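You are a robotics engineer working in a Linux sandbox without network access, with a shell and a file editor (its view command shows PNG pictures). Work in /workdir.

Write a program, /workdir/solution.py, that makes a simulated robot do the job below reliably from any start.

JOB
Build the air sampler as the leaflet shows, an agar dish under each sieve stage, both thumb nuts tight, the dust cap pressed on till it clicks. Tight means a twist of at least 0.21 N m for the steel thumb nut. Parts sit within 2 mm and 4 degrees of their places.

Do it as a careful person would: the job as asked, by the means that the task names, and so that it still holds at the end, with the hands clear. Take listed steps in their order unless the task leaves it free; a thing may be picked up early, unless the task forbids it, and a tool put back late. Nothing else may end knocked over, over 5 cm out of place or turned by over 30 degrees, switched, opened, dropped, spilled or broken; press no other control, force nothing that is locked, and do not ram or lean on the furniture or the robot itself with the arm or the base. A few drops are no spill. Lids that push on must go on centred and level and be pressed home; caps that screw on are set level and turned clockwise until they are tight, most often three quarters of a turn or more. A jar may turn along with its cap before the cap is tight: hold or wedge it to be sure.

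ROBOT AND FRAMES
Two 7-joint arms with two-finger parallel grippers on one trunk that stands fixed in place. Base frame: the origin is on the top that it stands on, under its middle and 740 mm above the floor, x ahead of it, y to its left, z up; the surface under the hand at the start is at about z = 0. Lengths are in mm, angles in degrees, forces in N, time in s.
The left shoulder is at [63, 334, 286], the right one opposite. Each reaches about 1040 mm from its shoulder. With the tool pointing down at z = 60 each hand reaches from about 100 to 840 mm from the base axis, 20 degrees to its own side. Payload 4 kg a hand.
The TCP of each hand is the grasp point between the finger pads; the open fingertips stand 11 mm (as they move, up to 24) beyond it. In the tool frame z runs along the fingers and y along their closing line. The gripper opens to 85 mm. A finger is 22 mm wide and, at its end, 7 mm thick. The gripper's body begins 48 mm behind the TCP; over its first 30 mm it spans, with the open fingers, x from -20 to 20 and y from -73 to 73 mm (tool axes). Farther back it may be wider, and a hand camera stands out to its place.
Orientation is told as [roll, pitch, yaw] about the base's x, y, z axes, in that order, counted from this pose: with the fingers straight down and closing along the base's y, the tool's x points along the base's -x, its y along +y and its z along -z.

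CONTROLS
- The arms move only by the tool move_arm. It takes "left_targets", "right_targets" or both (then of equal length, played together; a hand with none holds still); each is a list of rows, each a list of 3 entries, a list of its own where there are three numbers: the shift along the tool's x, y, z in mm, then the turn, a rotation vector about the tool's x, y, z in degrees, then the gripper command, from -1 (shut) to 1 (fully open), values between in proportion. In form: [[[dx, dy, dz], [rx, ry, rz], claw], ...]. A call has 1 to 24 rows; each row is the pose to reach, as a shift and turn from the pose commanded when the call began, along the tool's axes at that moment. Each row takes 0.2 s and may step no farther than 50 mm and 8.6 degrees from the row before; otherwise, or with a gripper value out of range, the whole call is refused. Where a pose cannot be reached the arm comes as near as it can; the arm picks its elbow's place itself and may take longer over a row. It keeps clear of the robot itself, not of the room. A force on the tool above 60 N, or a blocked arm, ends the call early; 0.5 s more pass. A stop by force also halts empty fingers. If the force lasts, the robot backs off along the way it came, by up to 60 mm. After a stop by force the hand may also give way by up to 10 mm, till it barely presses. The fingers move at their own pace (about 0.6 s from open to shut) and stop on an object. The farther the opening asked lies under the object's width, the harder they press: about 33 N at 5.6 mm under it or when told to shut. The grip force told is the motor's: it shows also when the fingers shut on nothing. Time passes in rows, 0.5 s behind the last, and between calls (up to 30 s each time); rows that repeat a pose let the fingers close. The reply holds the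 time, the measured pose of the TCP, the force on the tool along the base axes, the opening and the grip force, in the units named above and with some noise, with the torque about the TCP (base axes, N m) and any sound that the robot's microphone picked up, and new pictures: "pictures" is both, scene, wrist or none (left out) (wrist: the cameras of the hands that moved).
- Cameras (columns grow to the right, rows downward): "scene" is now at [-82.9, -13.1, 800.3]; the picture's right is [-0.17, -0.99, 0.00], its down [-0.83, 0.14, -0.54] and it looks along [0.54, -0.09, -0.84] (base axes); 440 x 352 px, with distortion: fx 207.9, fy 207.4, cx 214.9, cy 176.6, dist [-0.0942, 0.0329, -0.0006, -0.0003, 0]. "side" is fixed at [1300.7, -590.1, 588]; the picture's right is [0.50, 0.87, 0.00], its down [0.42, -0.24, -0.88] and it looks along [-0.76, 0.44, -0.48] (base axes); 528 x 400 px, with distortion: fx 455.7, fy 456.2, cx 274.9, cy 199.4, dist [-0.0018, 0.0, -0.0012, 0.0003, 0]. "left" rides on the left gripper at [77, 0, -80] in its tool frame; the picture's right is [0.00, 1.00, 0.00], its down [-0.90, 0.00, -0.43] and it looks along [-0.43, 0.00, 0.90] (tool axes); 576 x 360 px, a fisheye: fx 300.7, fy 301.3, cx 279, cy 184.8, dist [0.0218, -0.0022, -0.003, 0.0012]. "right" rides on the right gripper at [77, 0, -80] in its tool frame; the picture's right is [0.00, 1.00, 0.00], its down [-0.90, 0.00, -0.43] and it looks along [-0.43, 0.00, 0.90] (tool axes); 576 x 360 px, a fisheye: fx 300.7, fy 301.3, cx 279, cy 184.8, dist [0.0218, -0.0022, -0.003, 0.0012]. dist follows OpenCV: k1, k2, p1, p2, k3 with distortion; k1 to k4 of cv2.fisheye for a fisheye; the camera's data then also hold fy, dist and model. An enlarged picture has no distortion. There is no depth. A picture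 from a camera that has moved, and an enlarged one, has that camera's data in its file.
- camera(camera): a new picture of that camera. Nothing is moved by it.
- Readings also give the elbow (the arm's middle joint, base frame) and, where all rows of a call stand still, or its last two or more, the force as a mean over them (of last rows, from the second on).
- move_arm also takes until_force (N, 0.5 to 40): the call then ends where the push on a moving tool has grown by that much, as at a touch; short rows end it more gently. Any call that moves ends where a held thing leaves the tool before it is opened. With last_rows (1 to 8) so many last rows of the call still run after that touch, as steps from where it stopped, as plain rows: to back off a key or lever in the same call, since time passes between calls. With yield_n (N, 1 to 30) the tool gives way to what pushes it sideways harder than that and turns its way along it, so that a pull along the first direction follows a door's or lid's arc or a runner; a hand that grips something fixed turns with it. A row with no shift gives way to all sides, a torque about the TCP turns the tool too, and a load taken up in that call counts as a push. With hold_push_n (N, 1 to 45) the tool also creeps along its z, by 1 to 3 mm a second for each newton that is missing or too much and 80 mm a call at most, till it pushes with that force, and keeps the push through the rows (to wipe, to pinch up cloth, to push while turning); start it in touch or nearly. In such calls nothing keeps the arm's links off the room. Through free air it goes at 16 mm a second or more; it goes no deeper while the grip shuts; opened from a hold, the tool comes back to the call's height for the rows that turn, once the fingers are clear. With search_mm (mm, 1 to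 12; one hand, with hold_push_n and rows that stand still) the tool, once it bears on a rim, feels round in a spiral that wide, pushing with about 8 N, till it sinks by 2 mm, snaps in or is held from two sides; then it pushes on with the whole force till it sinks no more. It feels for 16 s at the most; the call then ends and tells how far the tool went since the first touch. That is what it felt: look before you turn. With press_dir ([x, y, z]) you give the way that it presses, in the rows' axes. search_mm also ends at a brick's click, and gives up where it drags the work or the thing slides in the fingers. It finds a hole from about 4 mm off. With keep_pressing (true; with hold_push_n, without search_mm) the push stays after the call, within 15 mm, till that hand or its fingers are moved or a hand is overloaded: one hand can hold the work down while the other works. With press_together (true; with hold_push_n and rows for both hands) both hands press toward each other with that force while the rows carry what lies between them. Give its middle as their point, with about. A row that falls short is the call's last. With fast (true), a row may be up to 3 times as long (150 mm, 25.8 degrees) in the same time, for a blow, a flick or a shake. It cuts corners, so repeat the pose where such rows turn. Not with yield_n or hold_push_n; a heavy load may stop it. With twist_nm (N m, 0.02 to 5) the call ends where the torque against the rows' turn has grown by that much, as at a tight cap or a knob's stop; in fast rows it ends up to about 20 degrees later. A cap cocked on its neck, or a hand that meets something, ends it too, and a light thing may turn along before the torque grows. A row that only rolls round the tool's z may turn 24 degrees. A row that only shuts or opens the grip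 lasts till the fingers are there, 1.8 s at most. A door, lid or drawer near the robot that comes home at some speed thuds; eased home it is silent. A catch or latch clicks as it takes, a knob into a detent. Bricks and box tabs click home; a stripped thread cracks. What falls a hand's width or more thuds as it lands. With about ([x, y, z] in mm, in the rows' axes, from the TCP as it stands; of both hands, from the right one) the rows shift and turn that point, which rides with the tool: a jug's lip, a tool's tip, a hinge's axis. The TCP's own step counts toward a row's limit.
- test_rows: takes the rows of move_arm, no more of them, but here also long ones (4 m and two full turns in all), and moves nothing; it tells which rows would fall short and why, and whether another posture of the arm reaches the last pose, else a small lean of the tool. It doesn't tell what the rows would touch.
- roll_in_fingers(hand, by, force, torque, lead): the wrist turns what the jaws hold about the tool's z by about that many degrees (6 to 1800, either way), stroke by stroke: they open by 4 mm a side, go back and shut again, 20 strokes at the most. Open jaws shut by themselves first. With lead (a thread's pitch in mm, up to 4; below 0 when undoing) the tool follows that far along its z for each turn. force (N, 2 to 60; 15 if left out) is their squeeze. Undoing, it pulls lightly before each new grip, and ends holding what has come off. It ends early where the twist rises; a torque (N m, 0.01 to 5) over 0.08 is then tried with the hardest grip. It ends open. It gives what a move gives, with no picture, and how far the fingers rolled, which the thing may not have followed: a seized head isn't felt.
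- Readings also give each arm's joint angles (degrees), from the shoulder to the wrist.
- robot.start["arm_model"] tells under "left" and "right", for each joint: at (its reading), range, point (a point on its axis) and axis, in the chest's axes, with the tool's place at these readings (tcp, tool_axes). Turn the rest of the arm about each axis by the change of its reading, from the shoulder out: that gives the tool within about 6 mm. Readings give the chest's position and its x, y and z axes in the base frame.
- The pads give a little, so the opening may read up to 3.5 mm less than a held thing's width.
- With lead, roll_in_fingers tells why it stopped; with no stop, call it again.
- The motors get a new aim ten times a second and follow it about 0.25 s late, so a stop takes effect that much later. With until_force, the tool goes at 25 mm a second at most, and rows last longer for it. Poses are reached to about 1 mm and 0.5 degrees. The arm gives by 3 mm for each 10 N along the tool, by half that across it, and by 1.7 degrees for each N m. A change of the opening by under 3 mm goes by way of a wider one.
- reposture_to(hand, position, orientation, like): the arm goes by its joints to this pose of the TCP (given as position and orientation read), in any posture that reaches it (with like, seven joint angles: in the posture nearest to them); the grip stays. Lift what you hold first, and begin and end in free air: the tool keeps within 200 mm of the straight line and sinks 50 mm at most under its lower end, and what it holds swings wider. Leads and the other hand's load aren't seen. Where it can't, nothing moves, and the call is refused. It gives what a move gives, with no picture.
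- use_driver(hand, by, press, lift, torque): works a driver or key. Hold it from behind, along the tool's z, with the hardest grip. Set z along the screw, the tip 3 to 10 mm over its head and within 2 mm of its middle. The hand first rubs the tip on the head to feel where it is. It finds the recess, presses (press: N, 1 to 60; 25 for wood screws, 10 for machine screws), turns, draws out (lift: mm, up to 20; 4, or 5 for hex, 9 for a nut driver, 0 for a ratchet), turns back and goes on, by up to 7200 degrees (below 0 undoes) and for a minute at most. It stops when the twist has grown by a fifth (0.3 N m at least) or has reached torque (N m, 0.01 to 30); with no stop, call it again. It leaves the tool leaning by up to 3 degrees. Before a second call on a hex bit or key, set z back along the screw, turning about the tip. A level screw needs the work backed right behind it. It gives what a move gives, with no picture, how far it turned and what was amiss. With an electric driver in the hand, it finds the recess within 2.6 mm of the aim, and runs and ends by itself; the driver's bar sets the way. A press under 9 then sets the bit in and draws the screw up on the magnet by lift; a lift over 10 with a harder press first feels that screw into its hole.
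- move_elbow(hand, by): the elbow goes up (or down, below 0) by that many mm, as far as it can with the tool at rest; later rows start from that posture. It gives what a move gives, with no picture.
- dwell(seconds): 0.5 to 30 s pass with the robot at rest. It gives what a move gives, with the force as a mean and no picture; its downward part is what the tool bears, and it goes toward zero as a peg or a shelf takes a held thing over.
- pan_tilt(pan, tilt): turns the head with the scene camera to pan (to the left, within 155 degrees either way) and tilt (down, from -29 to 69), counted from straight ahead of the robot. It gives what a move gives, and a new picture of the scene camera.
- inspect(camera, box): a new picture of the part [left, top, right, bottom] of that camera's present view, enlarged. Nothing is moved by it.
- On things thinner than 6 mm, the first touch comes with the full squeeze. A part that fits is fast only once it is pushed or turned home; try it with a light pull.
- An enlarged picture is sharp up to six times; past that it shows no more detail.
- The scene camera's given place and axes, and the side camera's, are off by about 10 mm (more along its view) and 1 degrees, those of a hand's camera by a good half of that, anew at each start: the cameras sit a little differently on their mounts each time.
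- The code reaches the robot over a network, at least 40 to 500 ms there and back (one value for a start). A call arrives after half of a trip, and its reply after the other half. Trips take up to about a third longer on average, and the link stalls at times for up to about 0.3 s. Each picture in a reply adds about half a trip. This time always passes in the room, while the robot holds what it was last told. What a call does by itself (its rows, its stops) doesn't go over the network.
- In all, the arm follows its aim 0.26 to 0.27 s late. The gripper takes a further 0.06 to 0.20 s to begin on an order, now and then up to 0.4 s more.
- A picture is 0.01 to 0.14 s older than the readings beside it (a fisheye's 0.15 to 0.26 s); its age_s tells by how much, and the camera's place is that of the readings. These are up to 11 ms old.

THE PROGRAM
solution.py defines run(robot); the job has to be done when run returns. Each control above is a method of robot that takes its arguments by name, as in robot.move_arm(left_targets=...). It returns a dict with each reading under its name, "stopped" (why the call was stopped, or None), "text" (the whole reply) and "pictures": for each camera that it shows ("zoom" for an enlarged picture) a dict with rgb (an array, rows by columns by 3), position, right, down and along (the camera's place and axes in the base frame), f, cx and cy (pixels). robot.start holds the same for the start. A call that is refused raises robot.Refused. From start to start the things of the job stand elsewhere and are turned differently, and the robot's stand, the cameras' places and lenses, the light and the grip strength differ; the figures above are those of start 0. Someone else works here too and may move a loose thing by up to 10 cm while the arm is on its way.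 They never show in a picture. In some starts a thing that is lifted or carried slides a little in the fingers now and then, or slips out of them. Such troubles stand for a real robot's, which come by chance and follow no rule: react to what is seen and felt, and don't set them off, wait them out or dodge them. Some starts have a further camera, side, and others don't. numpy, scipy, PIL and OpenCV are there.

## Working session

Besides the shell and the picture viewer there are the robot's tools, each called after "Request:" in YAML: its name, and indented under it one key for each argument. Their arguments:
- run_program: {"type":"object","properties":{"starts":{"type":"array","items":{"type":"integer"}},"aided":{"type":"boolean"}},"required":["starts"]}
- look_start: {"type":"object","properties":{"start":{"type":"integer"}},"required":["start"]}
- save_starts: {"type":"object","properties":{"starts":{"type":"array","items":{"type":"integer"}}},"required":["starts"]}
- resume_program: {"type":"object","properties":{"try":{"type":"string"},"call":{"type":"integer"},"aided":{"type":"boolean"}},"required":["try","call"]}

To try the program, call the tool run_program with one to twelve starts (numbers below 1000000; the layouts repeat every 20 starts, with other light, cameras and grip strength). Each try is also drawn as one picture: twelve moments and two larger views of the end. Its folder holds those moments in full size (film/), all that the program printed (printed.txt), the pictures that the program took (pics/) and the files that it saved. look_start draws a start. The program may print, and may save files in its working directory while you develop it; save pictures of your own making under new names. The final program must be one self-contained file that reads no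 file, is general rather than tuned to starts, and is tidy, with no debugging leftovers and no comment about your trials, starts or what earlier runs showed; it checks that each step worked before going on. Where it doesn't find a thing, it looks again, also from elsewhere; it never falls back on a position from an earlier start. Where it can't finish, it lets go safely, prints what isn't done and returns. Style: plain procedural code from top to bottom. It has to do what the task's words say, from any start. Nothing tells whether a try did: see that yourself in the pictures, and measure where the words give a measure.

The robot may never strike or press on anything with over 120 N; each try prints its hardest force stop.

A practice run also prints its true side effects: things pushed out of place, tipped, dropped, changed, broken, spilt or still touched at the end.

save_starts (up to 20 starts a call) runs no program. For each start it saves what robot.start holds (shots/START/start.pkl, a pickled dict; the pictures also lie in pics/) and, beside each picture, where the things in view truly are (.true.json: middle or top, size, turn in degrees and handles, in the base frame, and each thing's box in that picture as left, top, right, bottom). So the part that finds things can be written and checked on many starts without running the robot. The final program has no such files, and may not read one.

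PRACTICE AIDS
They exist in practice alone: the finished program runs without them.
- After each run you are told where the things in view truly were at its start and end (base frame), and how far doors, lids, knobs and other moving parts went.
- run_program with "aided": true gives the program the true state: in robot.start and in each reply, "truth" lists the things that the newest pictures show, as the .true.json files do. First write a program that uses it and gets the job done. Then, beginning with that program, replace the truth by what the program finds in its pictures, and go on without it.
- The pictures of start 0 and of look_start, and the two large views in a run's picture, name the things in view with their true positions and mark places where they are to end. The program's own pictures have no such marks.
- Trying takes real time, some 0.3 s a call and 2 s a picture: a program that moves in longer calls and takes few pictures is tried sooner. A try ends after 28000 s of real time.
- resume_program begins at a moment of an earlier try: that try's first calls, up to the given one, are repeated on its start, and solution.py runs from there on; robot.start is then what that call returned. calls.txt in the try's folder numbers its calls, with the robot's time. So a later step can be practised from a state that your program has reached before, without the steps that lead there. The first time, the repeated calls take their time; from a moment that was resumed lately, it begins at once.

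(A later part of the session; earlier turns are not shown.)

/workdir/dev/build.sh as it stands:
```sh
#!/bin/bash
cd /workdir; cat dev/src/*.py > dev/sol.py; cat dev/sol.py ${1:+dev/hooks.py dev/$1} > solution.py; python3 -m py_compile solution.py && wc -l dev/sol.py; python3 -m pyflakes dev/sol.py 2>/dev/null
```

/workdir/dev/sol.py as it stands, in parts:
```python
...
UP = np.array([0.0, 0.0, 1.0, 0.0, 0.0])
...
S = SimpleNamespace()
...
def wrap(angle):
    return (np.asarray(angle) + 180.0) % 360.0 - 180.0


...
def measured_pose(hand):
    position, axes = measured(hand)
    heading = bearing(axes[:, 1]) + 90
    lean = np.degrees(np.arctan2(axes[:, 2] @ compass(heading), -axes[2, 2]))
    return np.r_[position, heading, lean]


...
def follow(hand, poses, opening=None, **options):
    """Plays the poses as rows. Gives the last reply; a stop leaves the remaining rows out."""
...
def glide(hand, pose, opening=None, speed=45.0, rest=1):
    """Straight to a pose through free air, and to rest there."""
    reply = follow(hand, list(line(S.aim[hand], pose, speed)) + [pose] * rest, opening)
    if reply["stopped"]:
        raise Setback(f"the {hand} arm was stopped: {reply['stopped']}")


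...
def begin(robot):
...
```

View /workdir/dev/a.png

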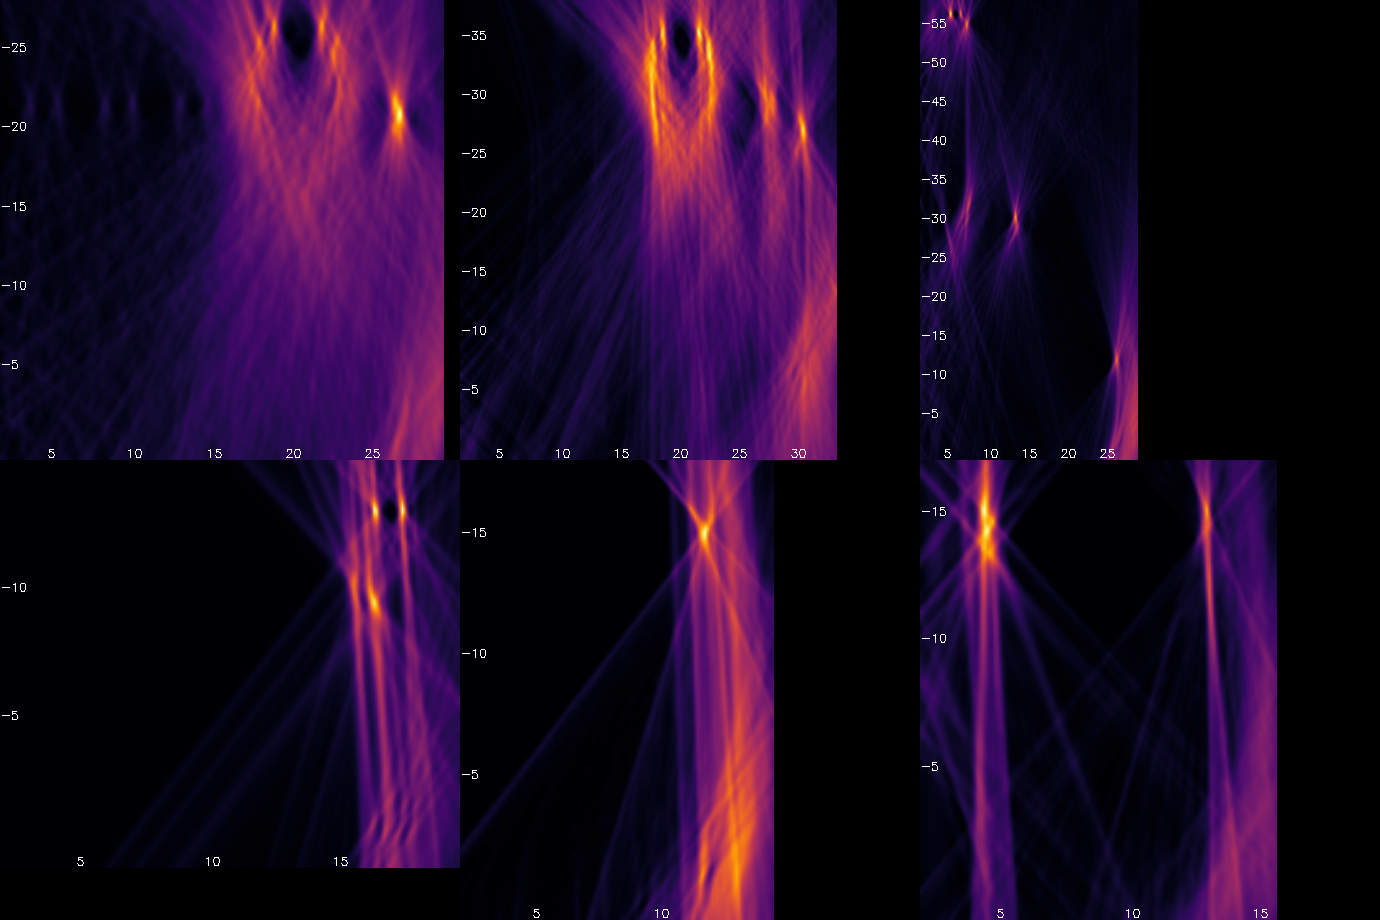

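```bash
cd /workdir; cat > dev/t_2.py <<'E'
def run(robot):
    begin(robot); h='right'; rng=np.random.default_rng(0)
    P=np.array([550,-185,300,40,0.]); glide(h,P,rest=3)
    E=lambda Q=P:np.r_[(measured_pose(h)-Q)[:3],wrap((measured_pose(h)-Q)[3:])]
    for i in range(5): follow(h,[P]*2); print('hold',E(),S.reading['right_joint angles'])
    for ax in (0,1,2):
        out=[]
        for d in list(np.arange(.3,1.9,.3))+list(np.arange(1.5,-1.9,-.3))+list(np.arange(-1.5,.1,.3)):
            Q=P.copy(); Q[ax]+=d; follow(h,[Q]); out.append(np.r_[d,E()[:3]])
        print('axis',ax); print(np.array(out).T.round(1))
    for mode in ('plain','dither','descend'):
        out=[]
        for i in range(8):
            follow(h,[P+np.r_[rng.normal(size=3)*8,rng.normal()*2,0]]*2)
            if mode=='plain': follow(h,[P]*3)
            elif mode=='descend': follow(h,[P+UP*z for z in (12,9,6,3,0,0,0)])
            else: follow(h,[P+np.r_[a*np.cos(k*1.57),a*np.sin(k*1.57),0,0,0] for k,a in enumerate(np.linspace(2.5,0,14))]+[P]*2)
            out.append(E())
        print(mode); print(np.array(out).T.round(1))
    print(' '*2000)
E
dev/build.sh t_2.py
```

```text
1291 dev/sol.py
```

Request:
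run_program:
  starts: [0]
  aided: true

```text
start 0: the program ran to its end; ended at 178 s after 128 calls; force stops 0; side effects: none; picture: runs/010_start0/film.png
truly, at the start (base frame, mm): agar dish middle [376.0, -269.0, 7.0], turned 4.0 degrees; blue sieve stage middle [382.0, -169.0, 13.0], turned 137.0 degrees; agar dish middle [818.0, -157.0, 7.0], turned -12.0 degrees; green sieve stage middle [285.0, -156.0, 13.0], turned 27.0 degrees; agar dish middle [704.0, -190.0, 7.0], turned -173.0 degrees; yellow sieve stage middle [236.0, -319.0, 13.0], turned 104.0 degrees; agar dish middle [933.0, -51.0, 7.0], turned -35.0 degrees; orange sieve stage middle [117.0, -169.0, 13.0], turned -142.0 degrees; agar dish middle [728.0, -389.0, 7.0], turned -9.0 degrees; red sieve stage middle [552.0, -79.0, 13.0], turned -76.0 degrees; inlet cone middle [542.0, -282.0, 28.0], turned -34.0 degrees; black yoke middle [811.0, 42.0, 5.0], turned -85.0 degrees; steel thumb nut middle [714.0, -127.0, 8.0], turned -48.0 degrees; steel thumb nut middle [848.0, -316.0, 8.0], turned -48.0 degrees; white dust cap middle [736.0, -277.0, 8.0], turned -37.0 degrees; sampler leaflet middle [405.0, 120.0, 133.0], turned 13.0 degrees
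truly, at the end (base frame, mm): agar dish middle [376.0, -269.0, 7.0], turned 4.0 degrees; blue sieve stage middle [382.0, -169.0, 13.0], turned 137.0 degrees; agar dish middle [818.0, -157.0, 7.0], turned -12.0 degrees; green sieve stage middle [285.0, -156.0, 13.0], turned 27.0 degrees; agar dish middle [704.0, -190.0, 7.0], turned -173.0 degrees; yellow sieve stage middle [236.0, -319.0, 13.0], turned 104.0 degrees; agar dish middle [933.0, -51.0, 7.0], turned -35.0 degrees; orange sieve stage middle [117.0, -169.0, 13.0], turned -142.0 degrees; agar dish middle [728.0, -389.0, 7.0], turned -9.0 degrees; red sieve stage middle [552.0, -79.0, 13.0], turned -76.0 degrees; inlet cone middle [542.0, -282.0, 28.0], turned -34.0 degrees; black yoke middle [811.0, 42.0, 5.0], turned -85.0 degrees; steel thumb nut middle [714.0, -127.0, 8.0], turned -48.0 degrees; steel thumb nut middle [848.0, -316.0, 8.0], turned -48.0 degrees; white dust cap middle [736.0, -277.0, 8.0], turned -37.0 degrees; sampler leaflet middle [405.0, 120.0, 133.0], turned 13.0 degrees
2  0.2]
 [ 0.1  0.2  0.2 -0.1  0.2 -0.1  0.1  0.1]]
dither
[[ 0.5  0.  -0.5 -0.2 -0.4 -0.5 -0.2 -0.7]
 [-0.3  0.   0.  -0.5  0.  -0.6  0.  -0.4]
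 [ 0.9  0.  -0.4  0.1  0.3  0.1 -0.2  0.1]
 [ 0.2  0.   0.  -0.  -0.1  0.2 -0.1  0.1]
 [ 0.1  0.1  0.   0.1 -0.1 -0.1  0.   0. ]]
descend
[[ 0.  -0.1  0.6  0.1  0.  -0.3  0.2 -1.1]
 [-0.5  0.5  0.4 -1.2  0.3  0.5  0.   0.4]
 [ 0.5  1.1 -0.1  0.1 -0.8 -0.1  0.2 -1. ]
 [-0.1  0.1 -0.1  0.1 -0.1  0.1  0.1  0.1]
 [ 0.   0.   0.  -0.1 -0.1  0.   0.   0. ]]
```

```bash
cd /workdir; cut -c1-200 runs/010_start0/printed.txt
```

```text
hold [2.2 0.8 1.6 0.  0.1] [18.5, 28.6, 4.0, 69.5, -2.1, 82.0, 25.2]
hold [2.2 0.8 1.6 0.  0.1] [18.5, 28.6, 4.0, 69.5, -2.1, 82.0, 25.2]
hold [2.2 0.8 1.6 0.  0.1] [18.5, 28.6, 4.0, 69.5, -2.1, 82.0, 25.2]
hold [2.2 0.8 1.6 0.  0.1] [18.5, 28.6, 4.0, 69.5, -2.1, 82.0, 25.2]
hold [2.2 0.8 1.6 0.  0.1] [18.5, 28.6, 4.0, 69.5, -2.1, 82.0, 25.2]
axis 0
[[ 0.3  0.6  0.9  1.2  1.5  1.8  1.5  1.2  0.9  0.6  0.3 -0.  -0.3 -0.6 -0.9 -1.2 -1.5 -1.8 -1.5 -1.2 -0.9 -0.6 -0.3  0. ]
 [ 1.1  1.2  1.9  1.1  1.9  1.9  1.9  0.8  0.7  0.7  0.8  0.7  0.   0.   0.   0.  -1.  -1.1 -1.1 -1.1 -1.1 -1.1  0.1  0.1]
 [ 0.9  0.9 -0.5 -0.2 -0.4 -0.4 -0.4 -1.1 -1.1 -1.1 -1.1 -1.1  0.  -0.1 -0.1 -0.1  0.2  0.3  0.3  0.3  0.3  0.3  0.2  0.3]
 [ 0.5  0.4 -0.9  0.3  0.   0.1  0.1  0.4  0.2  0.3  0.3  0.3  0.2  0.2  0.2  0.2  0.1 -0.9 -0.8 -0.8 -0.8 -0.8 -0.8 -0.7]]
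axis 1
[[ 0.3  0.6  0.9  1.2  1.5  1.8  1.5  1.2  0.9  0.6  0.3 -0.  -0.3 -0.6 -0.9 -1.2 -1.5 -1.8 -1.5 -1.2 -0.9 -0.6 -0.3  0. ]
 [ 0.1  0.1 -1.  -0.9 -0.2  0.5  0.5 -0.3 -0.4  0.3  0.3  0.3  0.5  0.2  0.3  0.1  0.  -0.1 -0.1 -0.1  0.9  1.2  1.2  0.9]
 [ 0.3  0.3  1.4  1.3  1.2  1.1  1.1  1.4  1.4  0.1  0.2  0.2  0.4  0.3  0.3 -0.9 -1.5 -1.4 -1.4 -1.4 -1.8 -0.6 -0.7 -0.7]
 [-0.7 -0.7 -0.9 -0.9 -0.3 -0.3 -0.3 -0.2 -0.3  0.5  0.4  0.5 -0.3  0.1  0.2  0.7  0.2  0.1  0.1  0.1 -0.9 -0.9 -1.   0.1]]
axis 2
[[ 0.3  0.6  0.9  1.2  1.5  1.8  1.5  1.2  0.9  0.6  0.3 -0.  -0.3 -0.6 -0.9 -1.2 -1.5 -1.8 -1.5 -1.2 -0.9 -0.6 -0.3  0. ]
 [ 0.2  0.2 -0.8 -0.8 -0.9 -0.9 -0.9  0.  -0.1 -0.5 -0.6 -0.6 -0.5 -0.5 -0.5 -0.5  0.6  0.6 -0.5 -0.6 -0.6 -0.6 -0.5  0.4]
 [ 0.6  0.5  0.9  0.9  0.7  0.7  0.7  0.7  0.7 -0.2 -0.1 -0.1  0.9  0.8  0.7  0.7  0.4  0.4 -0.3 -0.2 -0.3 -0.2 -0.3 -0.5]
 [ 0.3  0.2  1.6  1.3  2.   2.   2.   0.7  0.9  0.8  0.9  0.8 -0.5 -0.4 -1.3 -1.3 -2.5 -2.2 -2.2 -1.1 -1.1 -1.1 -0.1 -0.3]]
plain
[[ 0.9  0.3  0.1 -1.2 -0.9 -0.1 -0.8 -0.1]
 [ 0.  -1.2 -0.1  0.3 -0.4 -0.2  0.3  0.3]
 [ 1.   0.7  1.2 -0.8 -1.3 -0.9 -0.8 -0.6]
 [ 0.  -0.1 -0.1 -0.1  0.2  0.1  0.2  0.2]
 [ 0.1  0.2  0.2 -0.1  0.2 -0.1  0.1  0.1]]
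dither
[[ 0.5  0.  -0.5 -0.2 -0.4 -0.5 -0.2 -0.7]
 [-0.3  0.   0.  -0.5  0.  -0.6  0.  -0.4]
 [ 0.9  0.  -0.4  0.1  0.3  0.1 -0.2  0.1]
 [ 0.2  0.   0.  -0.  -0.1  0.2 -0.1  0.1]
 [ 0.1  0.1  0.   0.1 -0.1 -0.1  0.   0. ]]
descend
[[ 0.  -0.1  0.6  0.1  0.  -0.3  0.2 -1.1]
 [-0.5  0.5  0.4 -1.2  0.3  0.5  0.   0.4]
 [ 0.5  1.1 -0.1  0.1 -0.8 -0.1  0.2 -1. ]
 [-0.1  0.1 -0.1  0.1 -0.1  0.1  0.1  0.1]
 [ 0.   0.   0.  -0.1 -0.1  0.   0.   0. ]]
                                                                                                                                                                                                        
```

```bash
cd /workdir/dev; ls; ls src; wc -l src/*; cat src/10_head.py src/20_geom.py
```

```text
__pycache__
a.png
build.sh
e_det.py
e_leaf.py
fake.py
grip.py
hooks.py
lm.py
m_left.png
m_right.png
m_scene.png
m_side.png
meas.py
meas2.py
meas3.py
meas4.py
mm.py
mont.py
ov.py
rect.py
sol.py
src
t_1.py
t_2.py
t_survey.py
tmp
top.py
tr.py
x004.npy
x004b.npy
xlib.py
10_head.py
20_geom.py
30_move.py
40_see.py
50_stock.py
60_handle.py
90_run.py
   72 src/10_head.py
  209 src/20_geom.py
  220 src/30_move.py
  319 src/40_see.py
  188 src/50_stock.py
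  255 src/60_handle.py
   28 src/90_run.py
 1291 total
"""Builds the air sampler: dishes and sieve stages, inlet cone, yoke, thumb nuts, dust cap.

Lengths are in mm and angles in degrees. A pose of a hand is [x, y, z, heading, lean]: the TCP,
the compass direction of the hand's camera, and how far the fingers lean out in that direction.
A place of a thing is [x, y, z, yaw, tip_x, tip_y]: the middle of its underside, its turn about
the vertical, and how far it is tipped about the base's x and y.
"""
from types import SimpleNamespace

import cv2
import numpy as np
from scipy.optimize import least_squares
from scipy.spatial import Delaunay
from scipy.spatial.transform import Rotation

HANDS = ("left", "right")
SIDE = {"left": 1, "right": -1}
SHOULDER = {"left": np.array([60.0, 330.0, 286.0]), "right": np.array([60.0, -330.0, 286.0])}
UPPER_ARM, FOREARM, WRIST_TO_TCP = 420.8, 314.3, 309.4
TOOL_DOWN = np.diag([-1.0, 1.0, -1.0])
CAMERA_IN_TOOL = np.array([77.0, 0.0, -80.0])
CAMERA_PITCH = 25.5
LOOK_BACK = 115.0
UP = np.array([0.0, 0.0, 1.0, 0.0, 0.0])

# The steps of the leaflet, from the base upward.
COLOURS = ("blue", "green", "yellow", "orange", "red")
STEPS = [name for colour in COLOURS for name in ("dish", colour)] + ["cone", "yoke", "nut", "nut", "cap"]

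# The sampler's base: its plate, the seat of the first stage, and the two tie rods.
PLATE_HALF, PLATE_TOP = (95.0, 50.0), 8.0
SEAT_Z, SPIGOT, STAGE_PITCH = 30.0, 5.0, 21.0
ROD_OFFSET, COLLAR_Z, STUD_Z = 65.0, 165.0, 184.0

# Per kind of part: outer radius, height, width between the pads, height of the fingertips above
# its underside when it is fitted, half of its straight length, and the least support that shows it.
KINDS = {
    "dish": SimpleNamespace(radius=17.5, height=13.0, width=35.0, grip=6.5, half_length=0.0, least=0.42),
    "stage": SimpleNamespace(radius=27.0, height=26.0, width=54.0, grip=4.0, half_length=0.0, least=0.45),
    "cone": SimpleNamespace(radius=27.0, height=56.0, width=16.0, grip=33.0, half_length=0.0, least=0.42),
    "yoke": SimpleNamespace(radius=17.0, height=10.0, width=34.0, grip=1.8, half_length=82.0, least=0.38),
    "nut": SimpleNamespace(radius=14.0, height=15.0, width=28.0, grip=3.0, half_length=0.0, least=0.55),
    "cap": SimpleNamespace(radius=12.0, height=16.0, width=23.5, grip=3.0, half_length=0.0, least=0.5),
}

STAGE_HUES = {"blue": 215.0, "green": 140.0, "yellow": 52.0, "orange": 27.0, "red": 2.0}
# The coloured drawings on the leaflet: colour, and place along and up its leaning sheet.
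LEAFLET_SPOTS = (("blue", -33, 228), ("green", 101, 228), ("yellow", -168, 139), ("orange", -33, 140), ("red", 102, 140))
LEAFLET_SLOPE = 63.0
BENCH_TINT = np.array([0.92, 1.0, 1.05])
FAINT_EDGE = 5.0
EDGE_ERROR = 0.2

S = SimpleNamespace()


class Setback(Exception):
    """A step went wrong in a way that allows another attempt."""


class Blocked(Setback):
    """No clear way was found, and nothing has moved."""


class Moved(Setback):
    """A part is no longer where it was seen."""


class Lost(Setback):
    """The held part has left the fingers."""


# ---------------------------------------------------------------- geometry and arm model

def wrap(angle):
    return (np.asarray(angle) + 180.0) % 360.0 - 180.0


def compass(angle):
    """Level unit vectors in the given directions."""
    angle = np.radians(angle)
    return np.stack([np.cos(angle), np.sin(angle), np.zeros_like(angle)], -1)


def bearing(vector):
    return np.degrees(np.arctan2(vector[..., 1], vector[..., 0]))


def rotation(vector):
    return cv2.Rodrigues(np.radians(np.array(vector, float)))[0]


def place_at(x, y, z=0.0, yaw=0.0):
    return np.array([x, y, z, yaw, 0.0, 0.0])


def place_axes(place):
    return rotation([place[4], place[5], 0.0]) @ rotation([0.0, 0.0, place[3]])


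def tool_axes(pose):
    """The tool's x, y and z as columns, for one pose or for many."""
    out, lean = compass(pose[..., 3]), np.radians(pose[..., 4:5])
    x = out * np.cos(lean) + UP[:3] * np.sin(lean)
    z = out * np.sin(lean) - UP[:3] * np.cos(lean)
    return np.stack([x, np.cross(z, x), z], -1)


def fingertip(opening):
    """How far the fingertips stand beyond the TCP: they swing forward as they close."""
    return np.sqrt(57.5 ** 2 - (opening / 2 - 5.5) ** 2) - 33.0


def posture(hand, poses):
    """The elbow-up posture for each pose, and whether it keeps away from the arm's limits."""
    axes = tool_axes(poses)
    x, z = axes[..., 0], axes[..., 2]
    reach = poses[..., :3] - WRIST_TO_TCP * z - SHOULDER[hand]
    radius, span = np.hypot(reach[..., 0], reach[..., 1]), np.linalg.norm(reach, axis=-1)
    bend = np.arccos(np.clip((span ** 2 - UPPER_ARM ** 2 - FOREARM ** 2) / (2 * UPPER_ARM * FOREARM), -1, 1))
    lift = np.arctan2(radius, reach[..., 2]) - np.arctan2(FOREARM * np.sin(bend), UPPER_ARM + FOREARM * np.cos(bend))
    swing = bearing(reach)
    out, across = compass(swing), compass(swing + 90)
    forearm = out * np.sin(lift + bend)[..., None] + UP[:3] * np.cos(lift + bend)[..., None]
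    under = np.cross(across, forearm)
    z_under, z_across = (z * under).sum(-1), (z * across).sum(-1)
    sign = np.where(z_under < 0, -1.0, 1.0)
    roll = np.arctan2(sign * z_across, sign * z_under)
    flex = sign * np.degrees(np.arccos(np.clip((z * forearm).sum(-1), -1, 1)))
    hinge = across * np.cos(roll)[..., None] - under * np.sin(roll)[..., None]
    twist = np.degrees(np.arctan2((x * hinge).sum(-1), (x * np.cross(z, hinge)).sum(-1)))
    in_plane = np.abs(z_across) < 0.2
    turned = np.abs(np.where(in_plane, wrap(poses[..., 3] - swing), twist))
    slack = np.min([(radius - 90) / 20, (span - 250) / 8, (731 - span) / 4, (116 - np.abs(flex)) / 8,
                    (168 - turned) / 13, (160 - np.abs(swing)) / 10,
                    np.maximum((0.28 - np.abs(z_across)) / 0.1, z_under / 0.15)], axis=0)
    mirror = -SIDE[hand]
    joints = np.stack([mirror * swing, np.degrees(lift), 0 * swing, np.degrees(bend),
                       -mirror * np.degrees(roll), flex, mirror * twist], -1)
    elbow = SHOULDER[hand] + UPPER_ARM * (out * np.sin(lift)[..., None] + UP[:3] * np.cos(lift)[..., None])
    return SimpleNamespace(good=slack > 1, passable=slack > 0, joints=joints, elbow=elbow,
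                           wrist=reach + SHOULDER[hand], span=span, turned=turned)


def to_polar(hand, pose):
    """A pose as the wrist's radius and swing about the shoulder, height, relative heading and lean."""
    reach = pose[:3] - WRIST_TO_TCP * tool_axes(pose)[:, 2] - SHOULDER[hand]
    swing = bearing(reach)
    return np.array([np.hypot(reach[0], reach[1]), swing, pose[2], wrap(pose[3] - swing), pose[4]])


def from_polar(hand, polar):
    heading, lean = polar[..., 1] + polar[..., 3], polar[..., 4]
    flat = (SHOULDER[hand] + polar[..., :1] * compass(polar[..., 1])
            + WRIST_TO_TCP * np.sin(np.radians(lean))[..., None] * compass(heading))
    return np.stack([flat[..., 0], flat[..., 1], polar[..., 2], heading, lean], -1)


# ---------------------------------------------------------------- obstacles

def lattice(low, high, step=12.0):
    """Spheres of radius 0 that fill a box."""
    ticks = [np.linspace(a, b, int(np.ceil(abs(b - a) / step)) + 1) for a, b in zip(low, high)]
    return np.stack(np.meshgrid(*ticks, [0.0]), -1).reshape(-1, 4)


def hand_spheres(opening):
    """The hand as spheres [x, y, z, radius] in the tool frame."""
    half, tip = opening / 2, fingertip(opening)
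    finger = [lattice((-11, half, tip), (11, half + 7, tip)),
              lattice((-11, half, tip - 30), (11, half + 14, tip - 6))]
    for share in np.linspace(0, 1, 5):
        z, outer = (1 - share) * (tip - 39) - share * 92, (1 - share) * (half + 31) + share * 68
        finger += [lattice((-15, outer, z), (15, outer, z), 15), lattice((-20, outer - 30, z), (20, outer - 15, z), 20)]
    finger = np.vstack(finger)
    wrist = [[0, 0, -110, 40], [0, 0, -135, 41]] + [[0, 0, z, 48] for z in np.linspace(-170, -WRIST_TO_TCP, 5)]
    return np.vstack([finger, finger * [1, -1, 1, 1], wrist,
                      lattice((-20, -22, -48), (20, 22, -48), 15),
                      lattice((-54, -15, -120), (-34, 15, -80), 20),
                      lattice((60, -14, -120), (98, 14, -80), 20),
                      lattice((36, -46, -165), (78, 46, -143), 22)])


def load_spheres(held):
    """The held part's underside as spheres in the tool frame."""
    kind = KINDS[held.part.kind]
    if kind.half_length:
        rim = lattice((-kind.half_length, -kind.radius, 0), (kind.half_length, kind.radius, 0))[:, :3]
    else:
        rim = np.vstack([kind.radius * compass(np.arange(0, 360, 22.5)), [[0, 0, 0]]])
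    return np.c_[held.origin + rim @ held.axes.T, np.zeros(len(rim))]


def column(centre, radius, top, bottom=-50.0):
    """An upright obstacle: x, y, yaw, half length, half width, rounding, bottom, top."""
    return [centre[0], centre[1], 0.0, 0.0, 0.0, radius, bottom, top]


def block(centre, yaw, half_length, half_width, top, bottom=-50.0):
    return [centre[0], centre[1], yaw, half_length, half_width, 0.0, bottom, top]


def rod_places():
    return [S.base[:3] + sign * ROD_OFFSET * compass(S.base[3]) for sign in (1, -1)]


def part_obstacles(part):
    kind, place = KINDS[part.kind], part.place
    if kind.half_length:
        return [block(place, place[3], kind.half_length, kind.radius, place[2] + kind.height)]
    if part.kind == "cone":
        return [column(place, radius, place[2] + top) for radius, top in ((27, 20), (21, 30), (8, 56))]
    return [column(place, kind.radius, place[2] + kind.height)]


def outer_side_open(hand):
    """The leaflet has its back to the wall; the arm on that side must not swing outward."""
    return S.leaflet is not None and SIDE[hand] * compass(S.leaflet[3] + 90)[1] < 0.5


def obstacles(hand, skip=()):
    """All that is known to stand in this hand's way, but for the parts to skip."""
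    found = [column((0, 0), 54, 48), block((-27, 0), 0, 95, 28, 102), column((-85, 0), 80, 900, 720)]
    found += [column((-10 - 0.13 * (z - 50), 0), 28, z + 100, z) for z in range(100, 800, 100)]
    for other in HANDS:
        found += [column(SHOULDER[other], 49, 200), column(SHOULDER[other], 75, 345, 200)]
        if not outer_side_open(other):
            found.append(block((0, SIDE[other] * 900), 0, 2000, 495, 2000))
        if other != hand:
            pose, arm = S.aim[other], posture(other, S.aim[other])
            found.append(column(pose, 100, pose[2] + 350, pose[2] - 30))
            links = np.vstack([np.linspace(SHOULDER[other], arm.elbow, 6), np.linspace(arm.elbow, arm.wrist, 5)])
            found += [column(point, 65, point[2] + 65, point[2] - 65) for point in links]
    if S.leaflet is None:
        return np.array(found + [block((0, 0), 0, 2000, 2000, 280)])
    back = compass(S.leaflet[3] + 90)
    for depth in range(0, 135, 15):
        found.append(block(S.leaflet[:3] + back * (depth + 200) / 2, S.leaflet[3], 225, (215 - depth) / 2, 2 * depth + 30))
    if S.base is None:
        return np.array(found + [block((0, 0), 0, 2000, 2000, STUD_Z + 20)])
    found += [block(S.base, S.base[3], *PLATE_HALF, PLATE_TOP + 3), column(S.base, 32, SEAT_Z),
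              column(S.base, 23, SEAT_Z + SPIGOT), block(S.base, S.base[3], 6, 56, 24)]
    for rod in rod_places():
        found += [column(rod, 8, COLLAR_Z), column(rod, 4, STUD_Z)]
    for part in S.parts:
        if not any(part is other for other in skip):
            found += part_obstacles(part)
    return np.array(found)


def distances(points, things):
    """Signed distances of points (rows) from obstacles (columns)."""
    things = things.astype(np.float32)
    points = points.astype(np.float32)
    cos, sin = np.cos(np.radians(things[:, 2])), np.sin(np.radians(things[:, 2]))
    dx, dy, z = points[:, :1] - things[:, 0], points[:, 1:2] - things[:, 1], points[:, 2:3]
    along = np.maximum(np.abs(dx * cos + dy * sin) - things[:, 3], 0)
    across = np.maximum(np.abs(dy * cos - dx * sin) - things[:, 4], 0)
    level = np.sqrt(along ** 2 + across ** 2) - things[:, 5]
    upright = np.maximum(z - things[:, 7], things[:, 6] - z)
    return np.maximum(level, upright)


def clearance(hand, poses, opening, things, held=None):
    """For each pose, the least gap (up to 40 mm) between the arm with its load and the obstacles."""
    spheres = hand_spheres(opening)
    if held is not None:
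        spheres = np.vstack([spheres, load_spheres(held)])
    arm = posture(hand, poses)
    shares = np.linspace(0.15, 0.75, 4)[:, None]
    radii = np.r_[spheres[:, 3], np.full(len(shares), 55.0)]
    behind_fingers = np.r_[spheres[:, 2] < -45, np.ones(len(shares), bool)]
    gaps = np.empty(len(poses))
    for i, (pose, axes) in enumerate(zip(poses, tool_axes(poses))):
        points = np.vstack([pose[:3] + spheres[:, :3] @ axes.T, arm.wrist[i] + shares * (arm.elbow[i] - arm.wrist[i])])
        near = things[distances(np.vstack([pose[:3] - 70 * axes[:, 2], arm.wrist[i], points[-2]]), things).min(0) < 175]
        gap = (distances(points, near) - radii[:, None]).min() if len(near) else 40.0
        gaps[i] = min(40.0, gap, (points[:, 2] - radii)[behind_fingers].min())
    return gaps
```

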